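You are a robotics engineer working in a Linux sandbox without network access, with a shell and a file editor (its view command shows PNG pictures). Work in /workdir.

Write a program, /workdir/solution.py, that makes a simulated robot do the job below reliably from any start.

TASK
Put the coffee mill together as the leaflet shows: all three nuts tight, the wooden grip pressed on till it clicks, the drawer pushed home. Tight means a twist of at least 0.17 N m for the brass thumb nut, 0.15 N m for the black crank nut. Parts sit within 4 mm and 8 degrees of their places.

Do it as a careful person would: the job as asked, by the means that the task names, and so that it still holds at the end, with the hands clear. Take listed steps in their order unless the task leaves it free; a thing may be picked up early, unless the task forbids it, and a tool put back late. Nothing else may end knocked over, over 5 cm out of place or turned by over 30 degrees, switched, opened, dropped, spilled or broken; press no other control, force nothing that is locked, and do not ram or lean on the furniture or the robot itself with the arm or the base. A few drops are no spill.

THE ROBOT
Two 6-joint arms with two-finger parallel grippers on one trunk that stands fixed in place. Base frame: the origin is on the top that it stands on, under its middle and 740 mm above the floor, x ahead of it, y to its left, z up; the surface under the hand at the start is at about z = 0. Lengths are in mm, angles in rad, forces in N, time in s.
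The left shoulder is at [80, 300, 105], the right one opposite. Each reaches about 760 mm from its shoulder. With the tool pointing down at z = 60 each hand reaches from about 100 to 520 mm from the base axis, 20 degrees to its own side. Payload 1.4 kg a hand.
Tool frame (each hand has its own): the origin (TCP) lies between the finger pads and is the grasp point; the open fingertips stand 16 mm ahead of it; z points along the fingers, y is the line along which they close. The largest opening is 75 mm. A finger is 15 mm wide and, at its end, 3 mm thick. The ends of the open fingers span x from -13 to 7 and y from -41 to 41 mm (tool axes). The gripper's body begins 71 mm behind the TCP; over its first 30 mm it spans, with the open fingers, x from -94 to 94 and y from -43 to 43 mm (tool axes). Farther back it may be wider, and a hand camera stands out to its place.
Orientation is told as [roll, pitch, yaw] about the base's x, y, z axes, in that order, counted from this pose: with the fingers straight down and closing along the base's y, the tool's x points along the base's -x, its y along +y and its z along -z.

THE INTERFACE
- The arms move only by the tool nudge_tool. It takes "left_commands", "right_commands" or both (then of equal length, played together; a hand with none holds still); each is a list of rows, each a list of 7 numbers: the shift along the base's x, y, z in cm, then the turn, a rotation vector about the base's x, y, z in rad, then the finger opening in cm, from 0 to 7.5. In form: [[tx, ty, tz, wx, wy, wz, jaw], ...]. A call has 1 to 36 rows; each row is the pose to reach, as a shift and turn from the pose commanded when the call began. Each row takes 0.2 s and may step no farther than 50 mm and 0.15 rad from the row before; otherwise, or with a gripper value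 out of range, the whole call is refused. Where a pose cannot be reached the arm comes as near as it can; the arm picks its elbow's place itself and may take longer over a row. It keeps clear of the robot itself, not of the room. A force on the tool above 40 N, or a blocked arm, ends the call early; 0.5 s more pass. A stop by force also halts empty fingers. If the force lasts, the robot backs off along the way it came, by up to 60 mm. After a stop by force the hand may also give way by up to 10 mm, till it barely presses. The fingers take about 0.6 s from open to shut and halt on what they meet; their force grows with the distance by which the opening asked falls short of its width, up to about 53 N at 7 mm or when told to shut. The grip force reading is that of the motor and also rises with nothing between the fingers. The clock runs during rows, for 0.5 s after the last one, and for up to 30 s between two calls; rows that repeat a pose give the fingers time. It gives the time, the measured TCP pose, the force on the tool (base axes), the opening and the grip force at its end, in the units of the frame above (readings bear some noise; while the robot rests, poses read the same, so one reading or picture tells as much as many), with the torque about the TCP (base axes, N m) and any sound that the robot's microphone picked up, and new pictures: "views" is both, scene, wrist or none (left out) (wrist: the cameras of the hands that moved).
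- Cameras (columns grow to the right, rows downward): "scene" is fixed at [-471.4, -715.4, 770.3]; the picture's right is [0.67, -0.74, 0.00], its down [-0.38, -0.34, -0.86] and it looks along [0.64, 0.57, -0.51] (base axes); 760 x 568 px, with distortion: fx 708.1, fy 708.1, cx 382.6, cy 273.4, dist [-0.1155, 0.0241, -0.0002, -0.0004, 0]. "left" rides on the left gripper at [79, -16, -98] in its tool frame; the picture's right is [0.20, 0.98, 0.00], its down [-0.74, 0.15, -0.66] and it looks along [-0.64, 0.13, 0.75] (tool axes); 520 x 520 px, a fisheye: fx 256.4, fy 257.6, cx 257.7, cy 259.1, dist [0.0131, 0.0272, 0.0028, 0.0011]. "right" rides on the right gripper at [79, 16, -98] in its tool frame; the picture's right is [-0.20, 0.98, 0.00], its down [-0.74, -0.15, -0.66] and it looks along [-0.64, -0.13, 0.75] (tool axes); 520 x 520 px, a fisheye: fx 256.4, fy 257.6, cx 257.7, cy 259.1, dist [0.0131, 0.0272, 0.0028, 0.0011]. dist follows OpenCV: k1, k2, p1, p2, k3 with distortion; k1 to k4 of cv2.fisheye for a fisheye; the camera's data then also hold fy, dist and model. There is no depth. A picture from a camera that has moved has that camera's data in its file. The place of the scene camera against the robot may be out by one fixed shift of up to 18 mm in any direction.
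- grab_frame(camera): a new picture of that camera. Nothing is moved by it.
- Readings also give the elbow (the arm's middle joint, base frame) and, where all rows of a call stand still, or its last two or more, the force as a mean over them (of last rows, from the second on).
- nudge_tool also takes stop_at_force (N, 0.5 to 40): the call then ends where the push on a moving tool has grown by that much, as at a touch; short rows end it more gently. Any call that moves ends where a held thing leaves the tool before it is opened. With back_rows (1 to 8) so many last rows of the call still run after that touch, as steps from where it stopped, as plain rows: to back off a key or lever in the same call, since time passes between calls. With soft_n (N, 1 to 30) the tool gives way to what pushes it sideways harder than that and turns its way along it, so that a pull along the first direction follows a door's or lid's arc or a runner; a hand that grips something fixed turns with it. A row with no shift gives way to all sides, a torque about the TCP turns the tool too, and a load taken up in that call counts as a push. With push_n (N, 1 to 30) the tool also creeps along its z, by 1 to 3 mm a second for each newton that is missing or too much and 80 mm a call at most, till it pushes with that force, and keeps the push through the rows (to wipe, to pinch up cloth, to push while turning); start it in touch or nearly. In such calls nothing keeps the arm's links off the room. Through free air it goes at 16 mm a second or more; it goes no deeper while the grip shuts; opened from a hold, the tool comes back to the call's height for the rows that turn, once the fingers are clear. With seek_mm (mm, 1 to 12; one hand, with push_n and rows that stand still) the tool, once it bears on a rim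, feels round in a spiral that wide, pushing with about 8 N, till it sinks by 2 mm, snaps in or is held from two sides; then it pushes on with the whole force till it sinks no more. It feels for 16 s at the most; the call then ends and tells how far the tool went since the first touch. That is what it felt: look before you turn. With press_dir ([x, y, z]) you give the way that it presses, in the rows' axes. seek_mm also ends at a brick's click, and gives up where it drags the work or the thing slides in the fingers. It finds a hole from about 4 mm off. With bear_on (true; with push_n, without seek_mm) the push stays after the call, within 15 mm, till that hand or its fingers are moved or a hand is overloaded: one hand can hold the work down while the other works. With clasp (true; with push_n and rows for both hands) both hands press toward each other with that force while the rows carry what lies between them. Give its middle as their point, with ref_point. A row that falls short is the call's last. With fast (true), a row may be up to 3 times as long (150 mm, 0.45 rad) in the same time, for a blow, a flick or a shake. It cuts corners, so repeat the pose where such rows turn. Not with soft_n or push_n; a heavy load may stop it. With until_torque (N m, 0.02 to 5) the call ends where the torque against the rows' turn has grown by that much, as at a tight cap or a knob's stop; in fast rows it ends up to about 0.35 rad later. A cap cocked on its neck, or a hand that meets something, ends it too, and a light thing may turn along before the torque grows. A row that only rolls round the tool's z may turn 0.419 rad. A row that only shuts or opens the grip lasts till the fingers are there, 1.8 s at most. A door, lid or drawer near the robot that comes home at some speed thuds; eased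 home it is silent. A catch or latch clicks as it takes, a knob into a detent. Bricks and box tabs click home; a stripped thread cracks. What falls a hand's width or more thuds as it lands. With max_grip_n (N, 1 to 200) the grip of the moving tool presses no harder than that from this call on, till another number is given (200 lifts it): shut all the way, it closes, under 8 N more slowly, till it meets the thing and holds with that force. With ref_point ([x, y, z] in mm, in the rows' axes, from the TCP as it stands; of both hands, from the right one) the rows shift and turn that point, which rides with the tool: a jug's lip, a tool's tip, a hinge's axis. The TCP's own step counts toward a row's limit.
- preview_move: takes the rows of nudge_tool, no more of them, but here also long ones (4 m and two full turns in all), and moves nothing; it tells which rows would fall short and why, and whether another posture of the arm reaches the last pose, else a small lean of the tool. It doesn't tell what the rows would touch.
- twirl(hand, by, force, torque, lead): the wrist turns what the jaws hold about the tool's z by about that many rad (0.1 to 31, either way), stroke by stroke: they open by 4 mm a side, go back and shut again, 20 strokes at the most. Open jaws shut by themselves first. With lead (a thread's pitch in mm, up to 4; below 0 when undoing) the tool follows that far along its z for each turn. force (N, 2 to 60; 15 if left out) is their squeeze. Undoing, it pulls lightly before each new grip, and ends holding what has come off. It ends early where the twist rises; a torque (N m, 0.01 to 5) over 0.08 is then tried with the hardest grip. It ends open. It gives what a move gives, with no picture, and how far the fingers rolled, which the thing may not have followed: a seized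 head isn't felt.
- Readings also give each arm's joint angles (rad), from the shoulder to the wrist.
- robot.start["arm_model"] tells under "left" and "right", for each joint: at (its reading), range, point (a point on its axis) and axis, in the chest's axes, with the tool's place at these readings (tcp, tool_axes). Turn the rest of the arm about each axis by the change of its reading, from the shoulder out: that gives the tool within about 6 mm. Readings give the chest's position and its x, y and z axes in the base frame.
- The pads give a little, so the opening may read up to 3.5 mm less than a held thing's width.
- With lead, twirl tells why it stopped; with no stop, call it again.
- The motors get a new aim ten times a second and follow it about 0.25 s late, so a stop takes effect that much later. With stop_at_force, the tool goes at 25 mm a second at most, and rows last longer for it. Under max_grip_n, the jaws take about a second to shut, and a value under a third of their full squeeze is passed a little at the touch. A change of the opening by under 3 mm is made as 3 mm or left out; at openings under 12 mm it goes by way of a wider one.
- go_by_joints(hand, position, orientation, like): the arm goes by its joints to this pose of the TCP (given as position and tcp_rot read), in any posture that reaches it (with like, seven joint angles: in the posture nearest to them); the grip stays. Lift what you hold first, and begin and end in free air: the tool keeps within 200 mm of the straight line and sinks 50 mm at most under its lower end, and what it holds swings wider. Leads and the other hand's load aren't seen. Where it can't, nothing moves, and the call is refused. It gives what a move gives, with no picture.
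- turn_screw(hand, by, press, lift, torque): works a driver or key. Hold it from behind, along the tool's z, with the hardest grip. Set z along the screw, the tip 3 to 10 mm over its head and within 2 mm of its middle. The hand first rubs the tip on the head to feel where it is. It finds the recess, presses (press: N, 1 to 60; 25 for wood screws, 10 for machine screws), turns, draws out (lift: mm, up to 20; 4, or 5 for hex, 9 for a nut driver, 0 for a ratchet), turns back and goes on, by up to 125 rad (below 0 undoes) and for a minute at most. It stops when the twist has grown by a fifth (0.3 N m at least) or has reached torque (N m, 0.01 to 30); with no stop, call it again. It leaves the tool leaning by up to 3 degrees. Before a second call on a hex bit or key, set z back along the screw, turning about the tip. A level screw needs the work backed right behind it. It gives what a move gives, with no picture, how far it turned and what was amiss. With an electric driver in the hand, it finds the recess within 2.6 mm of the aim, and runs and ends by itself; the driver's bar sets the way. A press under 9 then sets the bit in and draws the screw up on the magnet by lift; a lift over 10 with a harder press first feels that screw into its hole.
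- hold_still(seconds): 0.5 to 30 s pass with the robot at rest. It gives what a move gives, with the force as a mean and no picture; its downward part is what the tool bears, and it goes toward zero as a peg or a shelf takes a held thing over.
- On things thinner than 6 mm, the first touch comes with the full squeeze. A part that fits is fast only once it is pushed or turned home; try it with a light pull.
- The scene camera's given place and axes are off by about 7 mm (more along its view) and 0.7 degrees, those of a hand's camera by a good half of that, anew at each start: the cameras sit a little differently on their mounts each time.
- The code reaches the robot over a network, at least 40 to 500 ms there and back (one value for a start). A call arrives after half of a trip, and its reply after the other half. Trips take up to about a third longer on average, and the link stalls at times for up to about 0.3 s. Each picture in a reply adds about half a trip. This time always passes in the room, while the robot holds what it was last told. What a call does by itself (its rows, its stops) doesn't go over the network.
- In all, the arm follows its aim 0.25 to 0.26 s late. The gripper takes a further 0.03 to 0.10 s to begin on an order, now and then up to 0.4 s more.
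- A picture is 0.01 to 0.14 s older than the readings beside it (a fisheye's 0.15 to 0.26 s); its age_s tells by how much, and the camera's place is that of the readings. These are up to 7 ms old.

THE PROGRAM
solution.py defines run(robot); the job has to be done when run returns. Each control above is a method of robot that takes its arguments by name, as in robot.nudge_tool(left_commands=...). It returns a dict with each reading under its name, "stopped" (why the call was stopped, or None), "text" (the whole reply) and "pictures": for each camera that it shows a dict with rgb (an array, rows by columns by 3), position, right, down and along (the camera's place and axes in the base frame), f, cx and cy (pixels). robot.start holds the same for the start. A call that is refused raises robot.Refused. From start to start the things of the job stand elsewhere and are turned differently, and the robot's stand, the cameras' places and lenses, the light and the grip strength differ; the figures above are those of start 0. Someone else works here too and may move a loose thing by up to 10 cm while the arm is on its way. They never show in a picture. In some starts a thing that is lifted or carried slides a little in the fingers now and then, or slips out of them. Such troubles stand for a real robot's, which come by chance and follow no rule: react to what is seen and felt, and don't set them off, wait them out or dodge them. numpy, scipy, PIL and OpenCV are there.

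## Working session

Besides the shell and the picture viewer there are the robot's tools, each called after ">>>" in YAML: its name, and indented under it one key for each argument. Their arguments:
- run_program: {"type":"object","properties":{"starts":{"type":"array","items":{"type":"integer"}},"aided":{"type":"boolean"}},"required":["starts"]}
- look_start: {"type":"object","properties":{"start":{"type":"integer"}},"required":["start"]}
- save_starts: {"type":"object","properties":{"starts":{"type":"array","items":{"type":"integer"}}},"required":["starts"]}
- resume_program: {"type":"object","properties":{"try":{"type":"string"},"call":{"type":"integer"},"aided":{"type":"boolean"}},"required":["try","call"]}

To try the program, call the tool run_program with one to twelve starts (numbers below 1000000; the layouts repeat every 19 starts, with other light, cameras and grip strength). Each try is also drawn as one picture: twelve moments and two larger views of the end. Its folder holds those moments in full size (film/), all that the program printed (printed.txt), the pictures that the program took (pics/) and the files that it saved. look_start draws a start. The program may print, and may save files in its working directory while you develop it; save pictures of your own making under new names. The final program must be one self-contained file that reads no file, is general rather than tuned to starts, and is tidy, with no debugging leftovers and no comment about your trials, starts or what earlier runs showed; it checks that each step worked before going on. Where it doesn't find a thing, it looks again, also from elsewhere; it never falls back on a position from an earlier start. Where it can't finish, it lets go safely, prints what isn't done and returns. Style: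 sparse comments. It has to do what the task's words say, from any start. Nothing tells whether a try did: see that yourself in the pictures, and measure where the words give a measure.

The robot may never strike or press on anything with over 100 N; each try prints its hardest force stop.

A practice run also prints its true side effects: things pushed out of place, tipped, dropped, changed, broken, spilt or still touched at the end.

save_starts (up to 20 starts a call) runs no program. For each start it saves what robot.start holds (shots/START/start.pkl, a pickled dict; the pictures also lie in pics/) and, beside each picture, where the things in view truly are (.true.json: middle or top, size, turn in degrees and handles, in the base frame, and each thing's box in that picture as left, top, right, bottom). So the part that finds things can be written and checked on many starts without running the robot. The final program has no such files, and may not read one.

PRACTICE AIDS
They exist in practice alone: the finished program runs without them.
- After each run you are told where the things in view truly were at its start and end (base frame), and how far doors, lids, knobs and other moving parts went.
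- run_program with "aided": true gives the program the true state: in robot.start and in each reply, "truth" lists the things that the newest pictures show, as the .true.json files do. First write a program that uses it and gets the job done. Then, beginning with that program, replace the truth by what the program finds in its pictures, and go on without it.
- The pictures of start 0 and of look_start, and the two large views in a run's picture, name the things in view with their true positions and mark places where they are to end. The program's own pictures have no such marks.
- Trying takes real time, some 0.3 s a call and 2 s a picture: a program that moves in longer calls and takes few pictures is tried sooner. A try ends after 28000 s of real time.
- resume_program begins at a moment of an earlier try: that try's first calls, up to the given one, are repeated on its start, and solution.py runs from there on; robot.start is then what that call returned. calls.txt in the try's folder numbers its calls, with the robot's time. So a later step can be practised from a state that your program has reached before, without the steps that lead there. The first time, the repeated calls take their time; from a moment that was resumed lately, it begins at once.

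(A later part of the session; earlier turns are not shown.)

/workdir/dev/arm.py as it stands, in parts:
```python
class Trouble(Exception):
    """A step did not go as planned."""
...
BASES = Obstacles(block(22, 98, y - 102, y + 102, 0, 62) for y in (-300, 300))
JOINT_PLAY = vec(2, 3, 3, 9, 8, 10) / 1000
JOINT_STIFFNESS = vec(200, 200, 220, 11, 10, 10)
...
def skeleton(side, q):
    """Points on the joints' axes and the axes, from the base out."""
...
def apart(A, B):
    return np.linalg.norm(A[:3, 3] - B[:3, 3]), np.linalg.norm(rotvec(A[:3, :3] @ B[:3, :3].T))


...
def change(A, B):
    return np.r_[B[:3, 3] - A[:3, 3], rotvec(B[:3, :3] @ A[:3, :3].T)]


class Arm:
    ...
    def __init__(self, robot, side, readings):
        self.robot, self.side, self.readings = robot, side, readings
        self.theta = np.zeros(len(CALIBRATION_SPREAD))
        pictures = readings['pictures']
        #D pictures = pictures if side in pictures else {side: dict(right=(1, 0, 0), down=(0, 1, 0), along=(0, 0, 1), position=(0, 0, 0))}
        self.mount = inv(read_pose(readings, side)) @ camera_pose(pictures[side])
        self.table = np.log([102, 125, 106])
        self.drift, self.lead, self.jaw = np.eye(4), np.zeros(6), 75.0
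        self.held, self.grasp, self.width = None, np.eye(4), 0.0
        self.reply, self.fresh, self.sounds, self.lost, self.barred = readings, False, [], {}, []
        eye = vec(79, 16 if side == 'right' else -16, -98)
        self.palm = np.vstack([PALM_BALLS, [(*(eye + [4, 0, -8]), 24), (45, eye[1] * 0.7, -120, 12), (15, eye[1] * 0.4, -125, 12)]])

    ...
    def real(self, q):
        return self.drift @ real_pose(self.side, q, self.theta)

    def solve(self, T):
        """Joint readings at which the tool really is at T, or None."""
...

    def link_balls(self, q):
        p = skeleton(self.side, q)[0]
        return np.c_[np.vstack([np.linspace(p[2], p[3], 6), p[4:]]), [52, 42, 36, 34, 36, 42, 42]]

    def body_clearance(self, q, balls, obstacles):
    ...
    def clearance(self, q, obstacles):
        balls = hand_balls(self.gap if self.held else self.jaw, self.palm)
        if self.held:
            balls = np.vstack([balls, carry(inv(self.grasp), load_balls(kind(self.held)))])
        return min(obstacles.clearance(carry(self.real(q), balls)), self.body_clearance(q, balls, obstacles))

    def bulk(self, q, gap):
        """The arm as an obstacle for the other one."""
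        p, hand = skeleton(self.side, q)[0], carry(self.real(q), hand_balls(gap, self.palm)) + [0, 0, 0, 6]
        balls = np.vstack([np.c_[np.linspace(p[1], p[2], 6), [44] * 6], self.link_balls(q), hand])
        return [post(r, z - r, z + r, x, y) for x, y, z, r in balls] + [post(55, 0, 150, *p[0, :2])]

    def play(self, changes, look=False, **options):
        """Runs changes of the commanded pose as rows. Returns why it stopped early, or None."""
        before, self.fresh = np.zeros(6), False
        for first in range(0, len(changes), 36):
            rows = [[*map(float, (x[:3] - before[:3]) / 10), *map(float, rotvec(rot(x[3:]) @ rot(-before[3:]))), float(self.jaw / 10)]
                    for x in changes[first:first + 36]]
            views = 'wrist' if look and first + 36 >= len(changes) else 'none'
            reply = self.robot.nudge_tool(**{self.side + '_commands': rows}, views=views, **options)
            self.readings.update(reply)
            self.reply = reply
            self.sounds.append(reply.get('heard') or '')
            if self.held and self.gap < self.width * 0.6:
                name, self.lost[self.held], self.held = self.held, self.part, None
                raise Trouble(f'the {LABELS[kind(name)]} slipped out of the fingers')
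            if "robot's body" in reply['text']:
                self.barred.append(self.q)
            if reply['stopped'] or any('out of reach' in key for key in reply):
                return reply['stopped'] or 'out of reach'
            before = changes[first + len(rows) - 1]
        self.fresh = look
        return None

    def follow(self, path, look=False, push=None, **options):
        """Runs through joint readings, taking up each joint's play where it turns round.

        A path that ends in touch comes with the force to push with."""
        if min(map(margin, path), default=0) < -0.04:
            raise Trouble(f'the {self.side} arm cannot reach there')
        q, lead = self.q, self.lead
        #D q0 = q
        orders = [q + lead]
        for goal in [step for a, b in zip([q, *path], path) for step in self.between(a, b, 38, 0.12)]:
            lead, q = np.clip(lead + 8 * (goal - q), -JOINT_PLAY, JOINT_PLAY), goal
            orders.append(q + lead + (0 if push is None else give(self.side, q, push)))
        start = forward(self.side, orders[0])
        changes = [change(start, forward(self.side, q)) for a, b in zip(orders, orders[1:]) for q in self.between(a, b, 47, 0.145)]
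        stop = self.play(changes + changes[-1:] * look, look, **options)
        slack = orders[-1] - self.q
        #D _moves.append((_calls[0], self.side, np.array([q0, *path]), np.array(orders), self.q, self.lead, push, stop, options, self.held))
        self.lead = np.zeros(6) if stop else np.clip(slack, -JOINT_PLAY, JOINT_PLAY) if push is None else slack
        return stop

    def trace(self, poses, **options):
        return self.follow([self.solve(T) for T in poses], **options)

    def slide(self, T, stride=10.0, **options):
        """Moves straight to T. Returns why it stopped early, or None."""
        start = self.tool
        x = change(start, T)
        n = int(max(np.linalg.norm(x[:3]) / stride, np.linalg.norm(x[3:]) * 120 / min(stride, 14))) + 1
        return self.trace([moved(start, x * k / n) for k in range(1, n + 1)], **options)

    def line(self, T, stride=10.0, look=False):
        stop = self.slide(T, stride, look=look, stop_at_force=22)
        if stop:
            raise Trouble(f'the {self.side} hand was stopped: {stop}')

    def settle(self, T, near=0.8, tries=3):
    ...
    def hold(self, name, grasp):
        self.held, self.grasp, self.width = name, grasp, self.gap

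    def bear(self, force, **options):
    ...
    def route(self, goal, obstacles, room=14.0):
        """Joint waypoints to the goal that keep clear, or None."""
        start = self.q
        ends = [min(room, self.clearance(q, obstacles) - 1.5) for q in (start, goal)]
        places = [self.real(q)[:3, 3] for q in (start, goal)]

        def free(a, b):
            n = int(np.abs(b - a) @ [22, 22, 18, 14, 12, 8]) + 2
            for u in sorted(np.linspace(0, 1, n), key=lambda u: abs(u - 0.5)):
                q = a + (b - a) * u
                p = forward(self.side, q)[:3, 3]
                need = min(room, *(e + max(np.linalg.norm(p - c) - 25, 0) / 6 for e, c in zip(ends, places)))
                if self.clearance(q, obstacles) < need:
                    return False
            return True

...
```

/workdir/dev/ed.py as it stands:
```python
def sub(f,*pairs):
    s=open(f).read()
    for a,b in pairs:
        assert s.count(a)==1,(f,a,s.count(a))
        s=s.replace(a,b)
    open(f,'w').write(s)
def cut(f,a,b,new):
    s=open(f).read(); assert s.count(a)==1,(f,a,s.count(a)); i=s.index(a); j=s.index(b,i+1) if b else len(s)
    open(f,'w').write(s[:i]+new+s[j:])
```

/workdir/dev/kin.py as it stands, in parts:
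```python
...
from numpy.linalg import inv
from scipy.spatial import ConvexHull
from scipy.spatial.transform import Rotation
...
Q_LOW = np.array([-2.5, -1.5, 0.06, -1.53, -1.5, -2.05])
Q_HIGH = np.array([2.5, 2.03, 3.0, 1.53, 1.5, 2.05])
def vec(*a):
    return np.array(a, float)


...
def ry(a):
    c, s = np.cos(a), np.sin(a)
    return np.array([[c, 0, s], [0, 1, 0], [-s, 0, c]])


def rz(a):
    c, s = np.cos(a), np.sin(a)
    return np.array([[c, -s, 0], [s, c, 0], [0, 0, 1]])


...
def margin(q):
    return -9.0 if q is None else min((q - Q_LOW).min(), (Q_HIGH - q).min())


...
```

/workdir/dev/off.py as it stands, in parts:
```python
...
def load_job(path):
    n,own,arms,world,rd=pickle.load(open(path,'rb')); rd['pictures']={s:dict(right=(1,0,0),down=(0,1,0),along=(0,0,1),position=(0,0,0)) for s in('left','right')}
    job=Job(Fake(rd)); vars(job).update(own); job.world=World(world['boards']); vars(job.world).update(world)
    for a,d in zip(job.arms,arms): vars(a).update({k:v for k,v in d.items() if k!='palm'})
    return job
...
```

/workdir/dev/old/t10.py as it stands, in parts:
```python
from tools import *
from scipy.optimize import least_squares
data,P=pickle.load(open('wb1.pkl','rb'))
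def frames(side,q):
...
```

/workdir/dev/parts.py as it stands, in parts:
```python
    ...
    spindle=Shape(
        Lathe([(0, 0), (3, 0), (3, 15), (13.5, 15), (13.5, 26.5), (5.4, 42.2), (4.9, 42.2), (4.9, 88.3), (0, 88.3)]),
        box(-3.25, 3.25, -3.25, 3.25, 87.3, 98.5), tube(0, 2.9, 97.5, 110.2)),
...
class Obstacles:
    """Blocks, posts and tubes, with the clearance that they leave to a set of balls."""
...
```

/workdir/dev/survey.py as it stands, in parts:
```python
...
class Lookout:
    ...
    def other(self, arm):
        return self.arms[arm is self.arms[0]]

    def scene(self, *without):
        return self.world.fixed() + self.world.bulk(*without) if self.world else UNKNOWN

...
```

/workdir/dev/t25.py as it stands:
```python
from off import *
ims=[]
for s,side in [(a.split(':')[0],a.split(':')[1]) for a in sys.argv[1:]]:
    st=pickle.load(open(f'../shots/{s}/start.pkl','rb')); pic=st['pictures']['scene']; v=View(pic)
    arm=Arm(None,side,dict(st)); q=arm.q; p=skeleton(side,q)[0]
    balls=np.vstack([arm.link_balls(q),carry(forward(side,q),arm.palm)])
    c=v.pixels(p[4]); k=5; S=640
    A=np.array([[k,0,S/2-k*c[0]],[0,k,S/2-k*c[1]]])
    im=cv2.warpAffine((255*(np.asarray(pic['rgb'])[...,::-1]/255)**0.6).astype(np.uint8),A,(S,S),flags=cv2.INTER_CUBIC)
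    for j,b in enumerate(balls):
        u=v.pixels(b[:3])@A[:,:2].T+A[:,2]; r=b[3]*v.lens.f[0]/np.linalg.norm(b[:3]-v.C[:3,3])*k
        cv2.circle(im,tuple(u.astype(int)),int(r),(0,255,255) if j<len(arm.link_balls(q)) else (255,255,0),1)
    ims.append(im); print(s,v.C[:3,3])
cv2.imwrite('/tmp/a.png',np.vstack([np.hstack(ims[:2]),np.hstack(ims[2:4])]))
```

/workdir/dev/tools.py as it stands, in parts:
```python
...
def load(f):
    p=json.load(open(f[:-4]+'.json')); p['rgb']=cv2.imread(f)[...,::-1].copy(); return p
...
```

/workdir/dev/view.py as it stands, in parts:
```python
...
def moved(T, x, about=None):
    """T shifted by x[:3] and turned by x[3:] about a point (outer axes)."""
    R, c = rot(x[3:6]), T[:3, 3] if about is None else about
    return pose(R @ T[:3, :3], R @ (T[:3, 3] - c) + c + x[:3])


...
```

View /tmp/a.png

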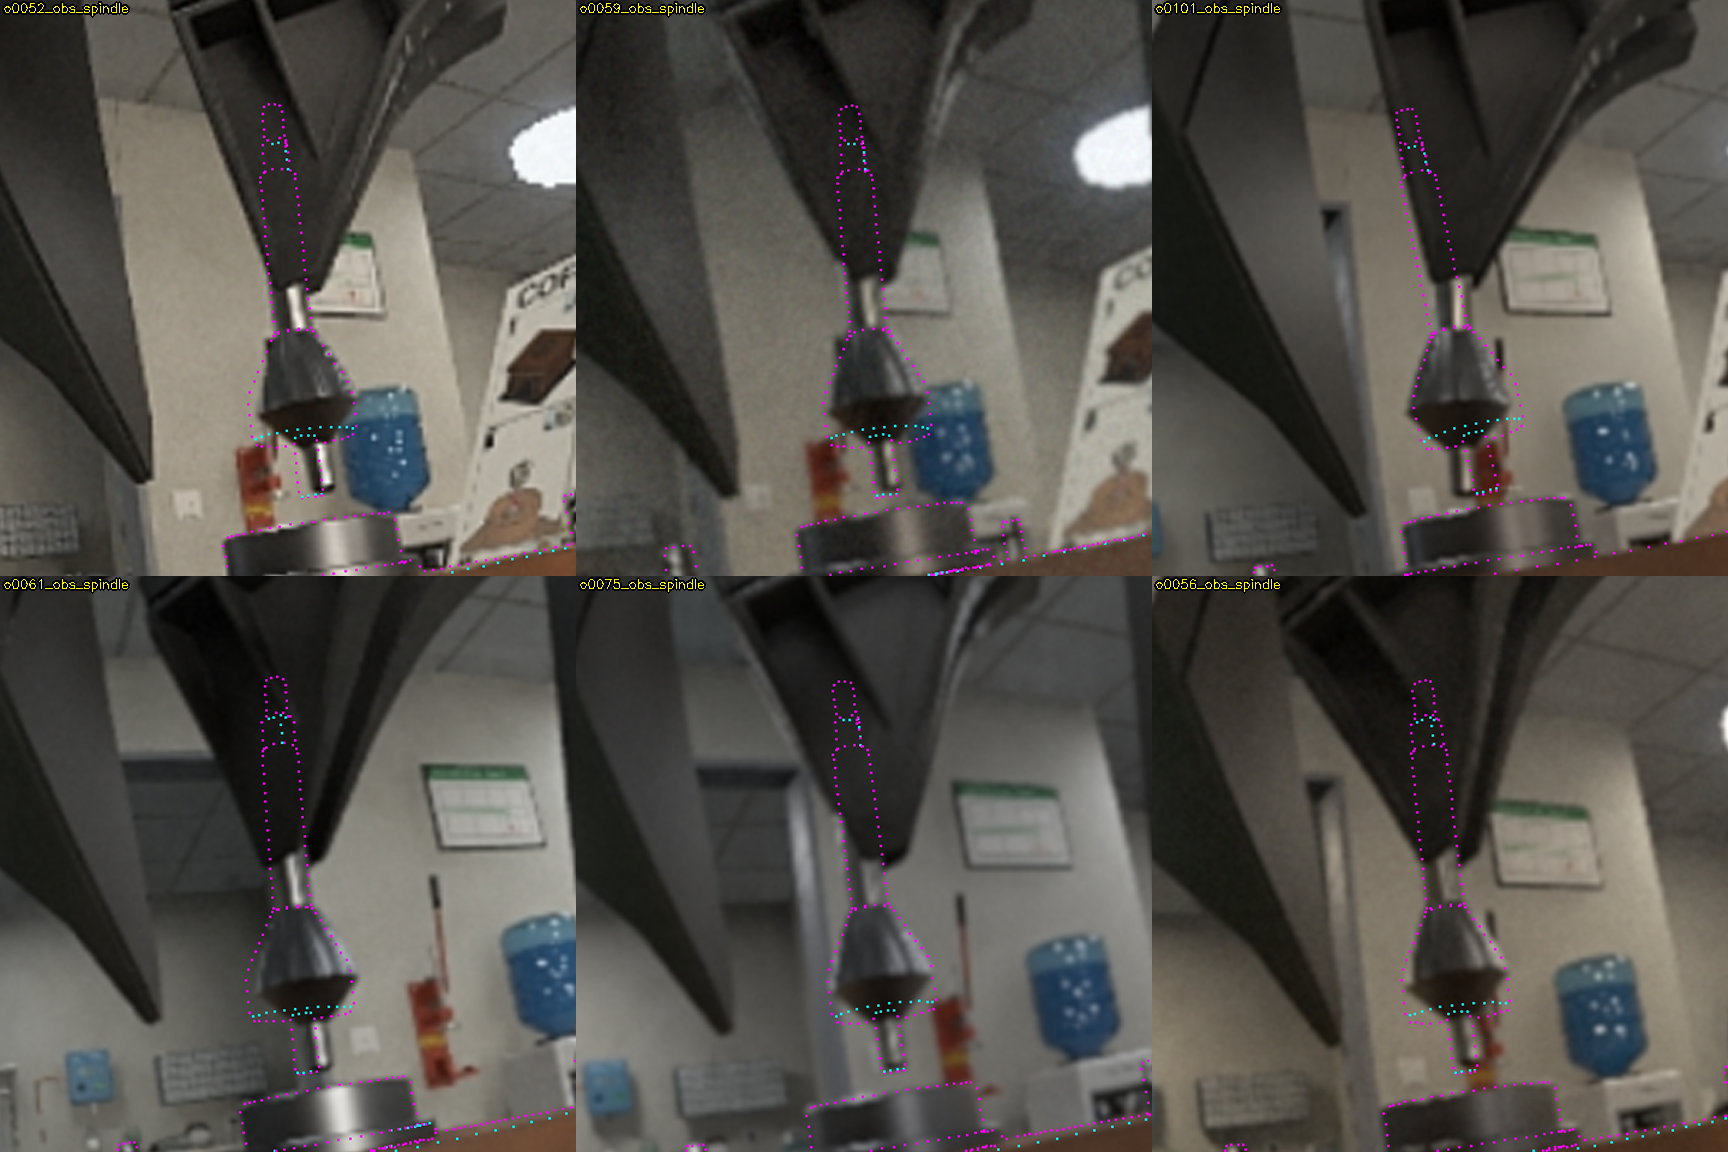

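```bash
cd /workdir/dev; awk '$1==436||$1==438||$1==471||$1==473||$1==501||$1==499' ../runs/039_start24/trace.txt | cut -c1-260; ./lg 039_start30 130 | sed -n '/===== 6/,/===== 7/p' | tail -22;  ./lg 039_start31 130 | sed -n '/===== 6/,/===== 7/p' | tail -9; ./lg 039_start23 130 | sed -n '/===== 6/,/===== 7/p' | tail -6; grep -h "plan bush" ../runs/039*/log.txt | head
```

```text
436 nudge_tool right (9, [0.21, 0.09, -1.14, 0.01, -0.01, -0.0, 0.0]) {'views': 'wrist', 'stop_at_force': 13} [323.6, 106.8, 157.7] [3.3, 3.0, 2.6] [-0.03, 0.04, 0.0] 22.2 None {}
438 nudge_tool right (5, [-0.04, 0.06, -0.59, 0.01, 0.0, 0.0, 0.0]) {'views': 'wrist', 'stop_at_force': 13} [322.7, 107.0, 154.6] [3.0, 0.5, 5.1] [-0.08, 0.02, 0.03] 22.2 None {}
471 nudge_tool right (6, [0.11, 0.06, -0.88, 0.0, -0.01, -0.0, 0.0]) {'views': 'wrist', 'stop_at_force': 13} [322.6, 108.1, 155.2] [2.9, -0.1, 3.4] [-0.06, -0.03, -0.01] 22.2 None {}
473 nudge_tool right (4, [-0.08, -0.04, -0.57, -0.0, 0.01, 0.0, 0.0]) {'views': 'wrist', 'stop_at_force': 13} [322.3, 108.3, 154.1] [4.5, -1.9, 7.6] [-0.08, -0.07, -0.03] 22.2 None {}
499 nudge_tool right (4, [-0.05, -0.0, -0.8, -0.01, 0.01, 0.0, 0.0]) {'views': 'wrist', 'stop_at_force': 13} [325.9, 104.8, 156.7] [2.0, 1.2, 0.8] [-0.06, 0.0, -0.02] 22.2 None {}
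501 nudge_tool right (5, [-0.04, -0.03, -0.83, -0.0, 0.0, -0.0, 0.0]) {'views': 'wrist', 'stop_at_force': 13} [323.7, 105.8, 154.1] [3.7, 1.3, 5.5] [-0.24, -0.01, -0.03] 22.2 None {}
[509] at [-0.35 1.58 12.1 ] 0.49 [2.40 -0.70 1.90] [([301 66 146] [137 155] -3 3)]
[511] at [-2.26 5.52 10.55] 7.23 [1.10 -1.20 4] [([300 68 145] [136 154] -1 1)]
[511] HELD UP
[514] at [ 0.16 1.43 18.26] 0.09 [-1.40 -0.90 -0.20] [([302 65 154] [144 165] -1 7)]
[516] at [-0.45 2.75 14.63] 1.24 [1.30 1.70 1.80] [([302 66 151] [141 161] -1 7)]
[518] at [-0. 1.84 14.48] 1.44 [-0.10 2.50 0.20] [([302 65 151] [140 161] -1 7)]
[520] at [ 0.67 0.61 14.44] 0.42 [1.70 2 2] [([302 64 151] [140 161] -1 6)]
[522] at [0.73 2.26 9.44] 2.40 [-1 0.40 4.20] [([303 65 146] [136 155] -1 5)]
[522] HELD UP
[525] at [ 0.05 -0.97 11.99] 0.28 [-0.30 0.50 -3.60] [([301 63 148] [138 157] 1 4)]
[527] at [ 0.16 -0.75 12.94] 3.84 [0.10 1.10 -2.60] [([301 64 147] [138 157] 1 4)]
[529] at [ 2.73 -2.68 12.82] 2.94 [3.80 2 1.10] [([303 62 147] [138 156] 1 1)]
[531] at [-0.04 -0.48 10.06] 0.61 [2.30 1.40 0.40] [([301 64 144] [135 153] 1 2)]
[533] at [-0.22 0.58 10.12] 0.30 [-2.70 -2 -1.90] [([301 65 144] [135 153] 2 3)]
[535] at [-0.84 2.21 9.76] 0.63 [2.80 0.10 3.70] [([300 67 144] [135 152] 3 1)]
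[535] HELD UP
[538] at [-0.08 -0.47 17.33] 1.29 [1.90 1.30 -1] [([301 63 152] [143 161] 3 1)]
[540] at [ 0.02 -0.77 16. ] 0.46 [-3.90 -2.30 -1.50] [([301 63 151] [142 161] 3 3)]
[542] at [-0.32 -0.68 7.52] 1.34 [-1.10 -0.10 2.20] [([301 63 143] [134 153] 3 3)]
[544] at [-0.93 0.96 1.56] 4.30 [-0.50 -1.50 3.80] [([301 64 138] [128 147] 3 2)]
[547] check bush 0.85 [ 0.07 -0.69 2.35] 1.33 [([301 64 135] [126 143] 3 0)]
[547] ===== 7 cover
[380] at [4.78 1.27 8.87] 4 [-1.30 -0.20 5] [([276 175 144] [136 153] 56 1)]
[380] HELD UP
[383] at [ 0.95 2.06 18.92] 0.76 [-0.10 0 -1.80] [([272 176 154] [145 164] 57 3)]
[385] at [-0.22 0.69 13.73] 0.32 [0.70 -0.30 0.60] [([272 175 149] [140 159] 57 4)]
[387] at [-0.26 0.05 13.5 ] 0.47 [0.90 -2.40 1.90] [([272 174 149] [139 159] 56 4)]
[389] at [ 1.23 -0.05 7.23] 1.26 [0.50 0.20 1.90] [([273 175 143] [133 152] 56 3)]
[391] at [ 1.65 -0.21 0.24] 1.64 [-4.10 -0.40 8.30] [([273 175 139] [129 148] 56 2)]
[394] check bush 0.77 [0.27 0.04 1.9 ] 0.58 [([273 174 135] [126 143] 58 0)]
[394] ===== 7 cover
[375] at [-0.32 0.22 20.44] 2.27 [2.90 -2.30 1.40] [([332 136 155] [146 165] -73 4)]
[377] at [ 0.54 -0.27 14.75] 0.38 [3 -1.50 2.30] [([332 136 150] [141 159] -73 2)]
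[379] at [ 0.64 -0.57 6.41] 0.34 [3.30 -1.60 0.90] [([332 136 141] [132 150] -73 2)]
[381] at [-0.04 -0.15 -0.6 ] 1.03 [2.40 -0.60 1.90] [([331 137 135] [126 144] -73 2)]
[383] check bush 0.82 [-0.62 0.08 0.54] 1.06 [([331 137 135] [126 143] -73 0)]
[383] ===== 7 cover
[347] plan bush left 3.46 10.20 10.00 [-2.17  0.   24.79]
[381] plan bush right 5.37 40.33 40.00 [ 5.92  0.   23.39]
[540] plan bush left 5.05 29.42 30.00 [ 4.2   0.   24.28]
[547] plan bush left 5.13 29.22 30.00 [ 4.2   0.   24.28]
[802] plan bush right 5.60 40.49 40.00 [ 5.92  0.   23.39]
[807] plan bush left 5.38 28.87 30.00 [ 4.2   0.   24.28]
[931] plan bush left 5.14 29.53 30.00 [ 4.2   0.   24.28]
[465] plan bush right 4.83 29.69 30.00 [ 4.2   0.   24.28]
[351] plan bush left 6.42 30.62 30.00 [ 4.2   0.   24.28]
```

```bash
cd /workdir/dev; cp -r /workdir/dev /workdir/dev_ctx8_backup 2>/dev/null; cat > e1.py <<'E'
from ed import *
sub('kin.py',
("from scipy.spatial import ConvexHull","from scipy.optimize import least_squares\nfrom scipy.spatial import ConvexHull"),
("""    return -9.0 if q is None else min((q - Q_LOW).min(), (Q_HIGH - q).min())
""","""    \"\"\"How far the joints are from their ends, and the wrist from the first joint's axis.\"\"\"
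    if q is None:
        return -9.0
    a, b, c = np.cumsum(q[1:4])
    radius = 20 + 264 * np.sin(a) + 245 * np.sin(b) - 60 * np.cos(b) + 74 * np.sin(c)
    return min((q - Q_LOW).min(), (Q_HIGH - q).min(), (radius - 60) / 300)
"""))
sub('parts.py',
("(3, 15), (13.5, 15), (13.5, 26.5), (5.4, 42.2)","(3, 13.8), (5, 13.8), (13.2, 23), (13.2, 24), (5.4, 42.2)"))
sub('arm.py',
("""        self.held, self.grasp, self.width = None, np.eye(4), 0.0
""","""        self.held, self.grasp, self.anchor, self.width = None, np.eye(4), np.eye(4), 0.0
"""),
("""    def link_balls(self, q):
        p = skeleton(self.side, q)[0]
        return np.c_[np.vstack([np.linspace(p[2], p[3], 6), p[4:]]), [52, 42, 36, 34, 36, 42, 42]]
""","""    def reach(self, T):
        \"\"\"Like solve, but at the end of a joint's range the tool leans instead.\"\"\"
        q, low, high = self.solve(T), Q_LOW + 0.015, Q_HIGH - 0.015
        if margin(q) > 0.015:
            return q
        found = least_squares(lambda q: change(self.real(q), T) * np.repeat([1, 12], 3), np.clip(self.q, low, high), bounds=(low, high))
        if np.linalg.norm(found.fun) > 4:
            raise Trouble(f'the {self.side} arm cannot reach there')
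        return found.x

    def link_balls(self, q):
        p, axes = skeleton(self.side, q)
        forearm = p[2] + np.linspace((-60, 0, 45), (-60, 0, 245), 6) @ (rz(q[0]) @ ry(q[1] + q[2])).T
        return np.c_[np.vstack([p[2], forearm, p[4] - np.outer((0, 48, 70), axes[4])]), [52, 40, 38, 36, 36, 38, 42, 42, 38, 36]]
"""),
("""            if "robot's body" in reply['text']:
                self.barred.append(self.q)
            if reply['stopped'] or any('out of reach' in key for key in reply):
                return reply['stopped'] or 'out of reach'
""","""            if any(words in reply['text'] for words in ("robot's body", 'leant on', 'was blocked')):
                self.barred.append(self.q)
            if reply['stopped'] or any('out of reach' in key for key in reply):
                return reply['stopped'] or OUT_OF_REACH
"""),
("""        if min(map(margin, path), default=0) < -0.04:
            raise Trouble(f'the {self.side} arm cannot reach there')
        q, lead""","""        q, lead"""),
("""        return self.follow([self.solve(T) for T in poses], **options)

    def slide(self, T, stride=10.0, **options):
        \"\"\"Moves straight to T. Returns why it stopped early, or None.\"\"\"
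        start = self.tool
        x = change(start, T)
        n = int(max(np.linalg.norm(x[:3]) / stride, np.linalg.norm(x[3:]) * 120 / min(stride, 14))) + 1
        return self.trace([moved(start, x * k / n) for k in range(1, n + 1)], **options)

    def line(self, T, stride=10.0, look=False):
        stop = self.slide(T, stride, look=look, stop_at_force=22)
        if stop:
""","""        return self.follow([self.reach(T) for T in poses], **options)

    def slide(self, T, stride=10.0, via=(), **options):
        \"\"\"Moves in straight lines to T. Returns why it stopped early, or None.\"\"\"
        poses = []
        for start, end in zip([self.tool, *via], [*via, T]):
            x = change(start, end)
            n = int(max(np.linalg.norm(x[:3]) / stride, np.linalg.norm(x[3:]) * 120 / min(stride, 14))) + 1
            poses += [moved(start, x * k / n) for k in range(1, n + 1)]
        return self.trace(poses, **options)

    def line(self, T, stride=10.0, look=False):
        stop = self.slide(T, stride, look=look, stop_at_force=22)
        if stop and (stop != OUT_OF_REACH or apart(self.tool, T)[0] > 6):
"""),
("""        self.held, self.grasp, self.width = name, grasp, self.gap
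""","""        self.held, self.grasp, self.anchor, self.width = name, grasp, grasp, self.gap
"""),
("""        places = [self.real(q)[:3, 3] for q in (start, goal)]
""","""        places, least = [self.real(q)[:3, 3] for q in (start, goal)], min(margin(start), margin(goal), 0) - 0.02
"""),
("""                if self.clearance(q, obstacles) < need:
""","""                if margin(q) < least or self.clearance(q, obstacles) < need:
"""),
("""        if stop:
            raise Trouble(f'the {self.side} arm was stopped on its way: {stop}')
""","""        if stop and (stop != OUT_OF_REACH or np.abs(self.q - goal).max() > 0.04):
            self.barred.append(goal)
            raise Trouble(f'the {self.side} arm was stopped on its way: {stop}')
"""),
("JOINT_PLAY = vec(","OUT_OF_REACH = 'out of reach'\nJOINT_PLAY = vec("))
E
python e1.py; grep -n "would meet" ../runs/039*/trace.txt | cut -c1-60; cat > t26.py <<'E'
from off import *
for s in (28,31,33):
    run=f'../runs/039_start{s}'
    mv=pickle.load(open(run+'/moves.pkl','rb'))
    bad=[int(l.split()[0]) for l in open(run+'/trace.txt') if 'would meet' in l or 'leant' in l]
    st=sorted(glob.glob(run+'/state_*trouble.pkl'))
    for n in bad[:3]:
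        f=min(st,key=lambda f:abs(int(f.split('state_')[1][:4])-n)); job=load_job(f)
        m=[m for m in mv if m[0]==n][0]; arm=job.arms[m[1]=='left']; other=job.other(arm)
        ob=Obstacles(other.bulk(other.q,other.gap)); sc=Obstacles(job.scene(arm.held))
        print(s,n,f[-22:],m[1],'other: stop %.1f goal %.1f'%(arm.clearance(m[4],ob),arm.clearance(m[2][-1],ob)),'scene links: stop %.1f goal %.1f'%(sc.clearance(arm.link_balls(m[4])),sc.clearance(arm.link_balls(m[2][-1]))))
E
./py t26.py; ./py t25.py 0:right 0:left 1:right 1:left
```

```text
../runs/039_start28/trace.txt:239:239 nudge_tool right (24, 
../runs/039_start31/trace.txt:30:30 nudge_tool right (32, [7
28 239 state_0239_trouble.pkl right other: stop 3.9 goal 23.2 scene links: stop 40.0 goal 40.0
31 30 state_0030_trouble.pkl right other: stop 28.7 goal 11.0 scene links: stop 40.0 goal 40.0
33 276 state_0277_trouble.pkl right other: stop 40.0 goal 40.0 scene links: stop -4.3 goal -12.5
33 277 state_0277_trouble.pkl right other: stop 40.0 goal 40.0 scene links: stop -5.9 goal -27.5
33 278 state_0277_trouble.pkl right other: stop 40.0 goal 40.0 scene links: stop 40.0 goal 40.0
0 [-471.4 -715.4  770.3]
0 [-471.4 -715.4  770.3]
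1 [-216.4 -476.5  785.3]
1 [-216.4 -476.5  785.3]
```

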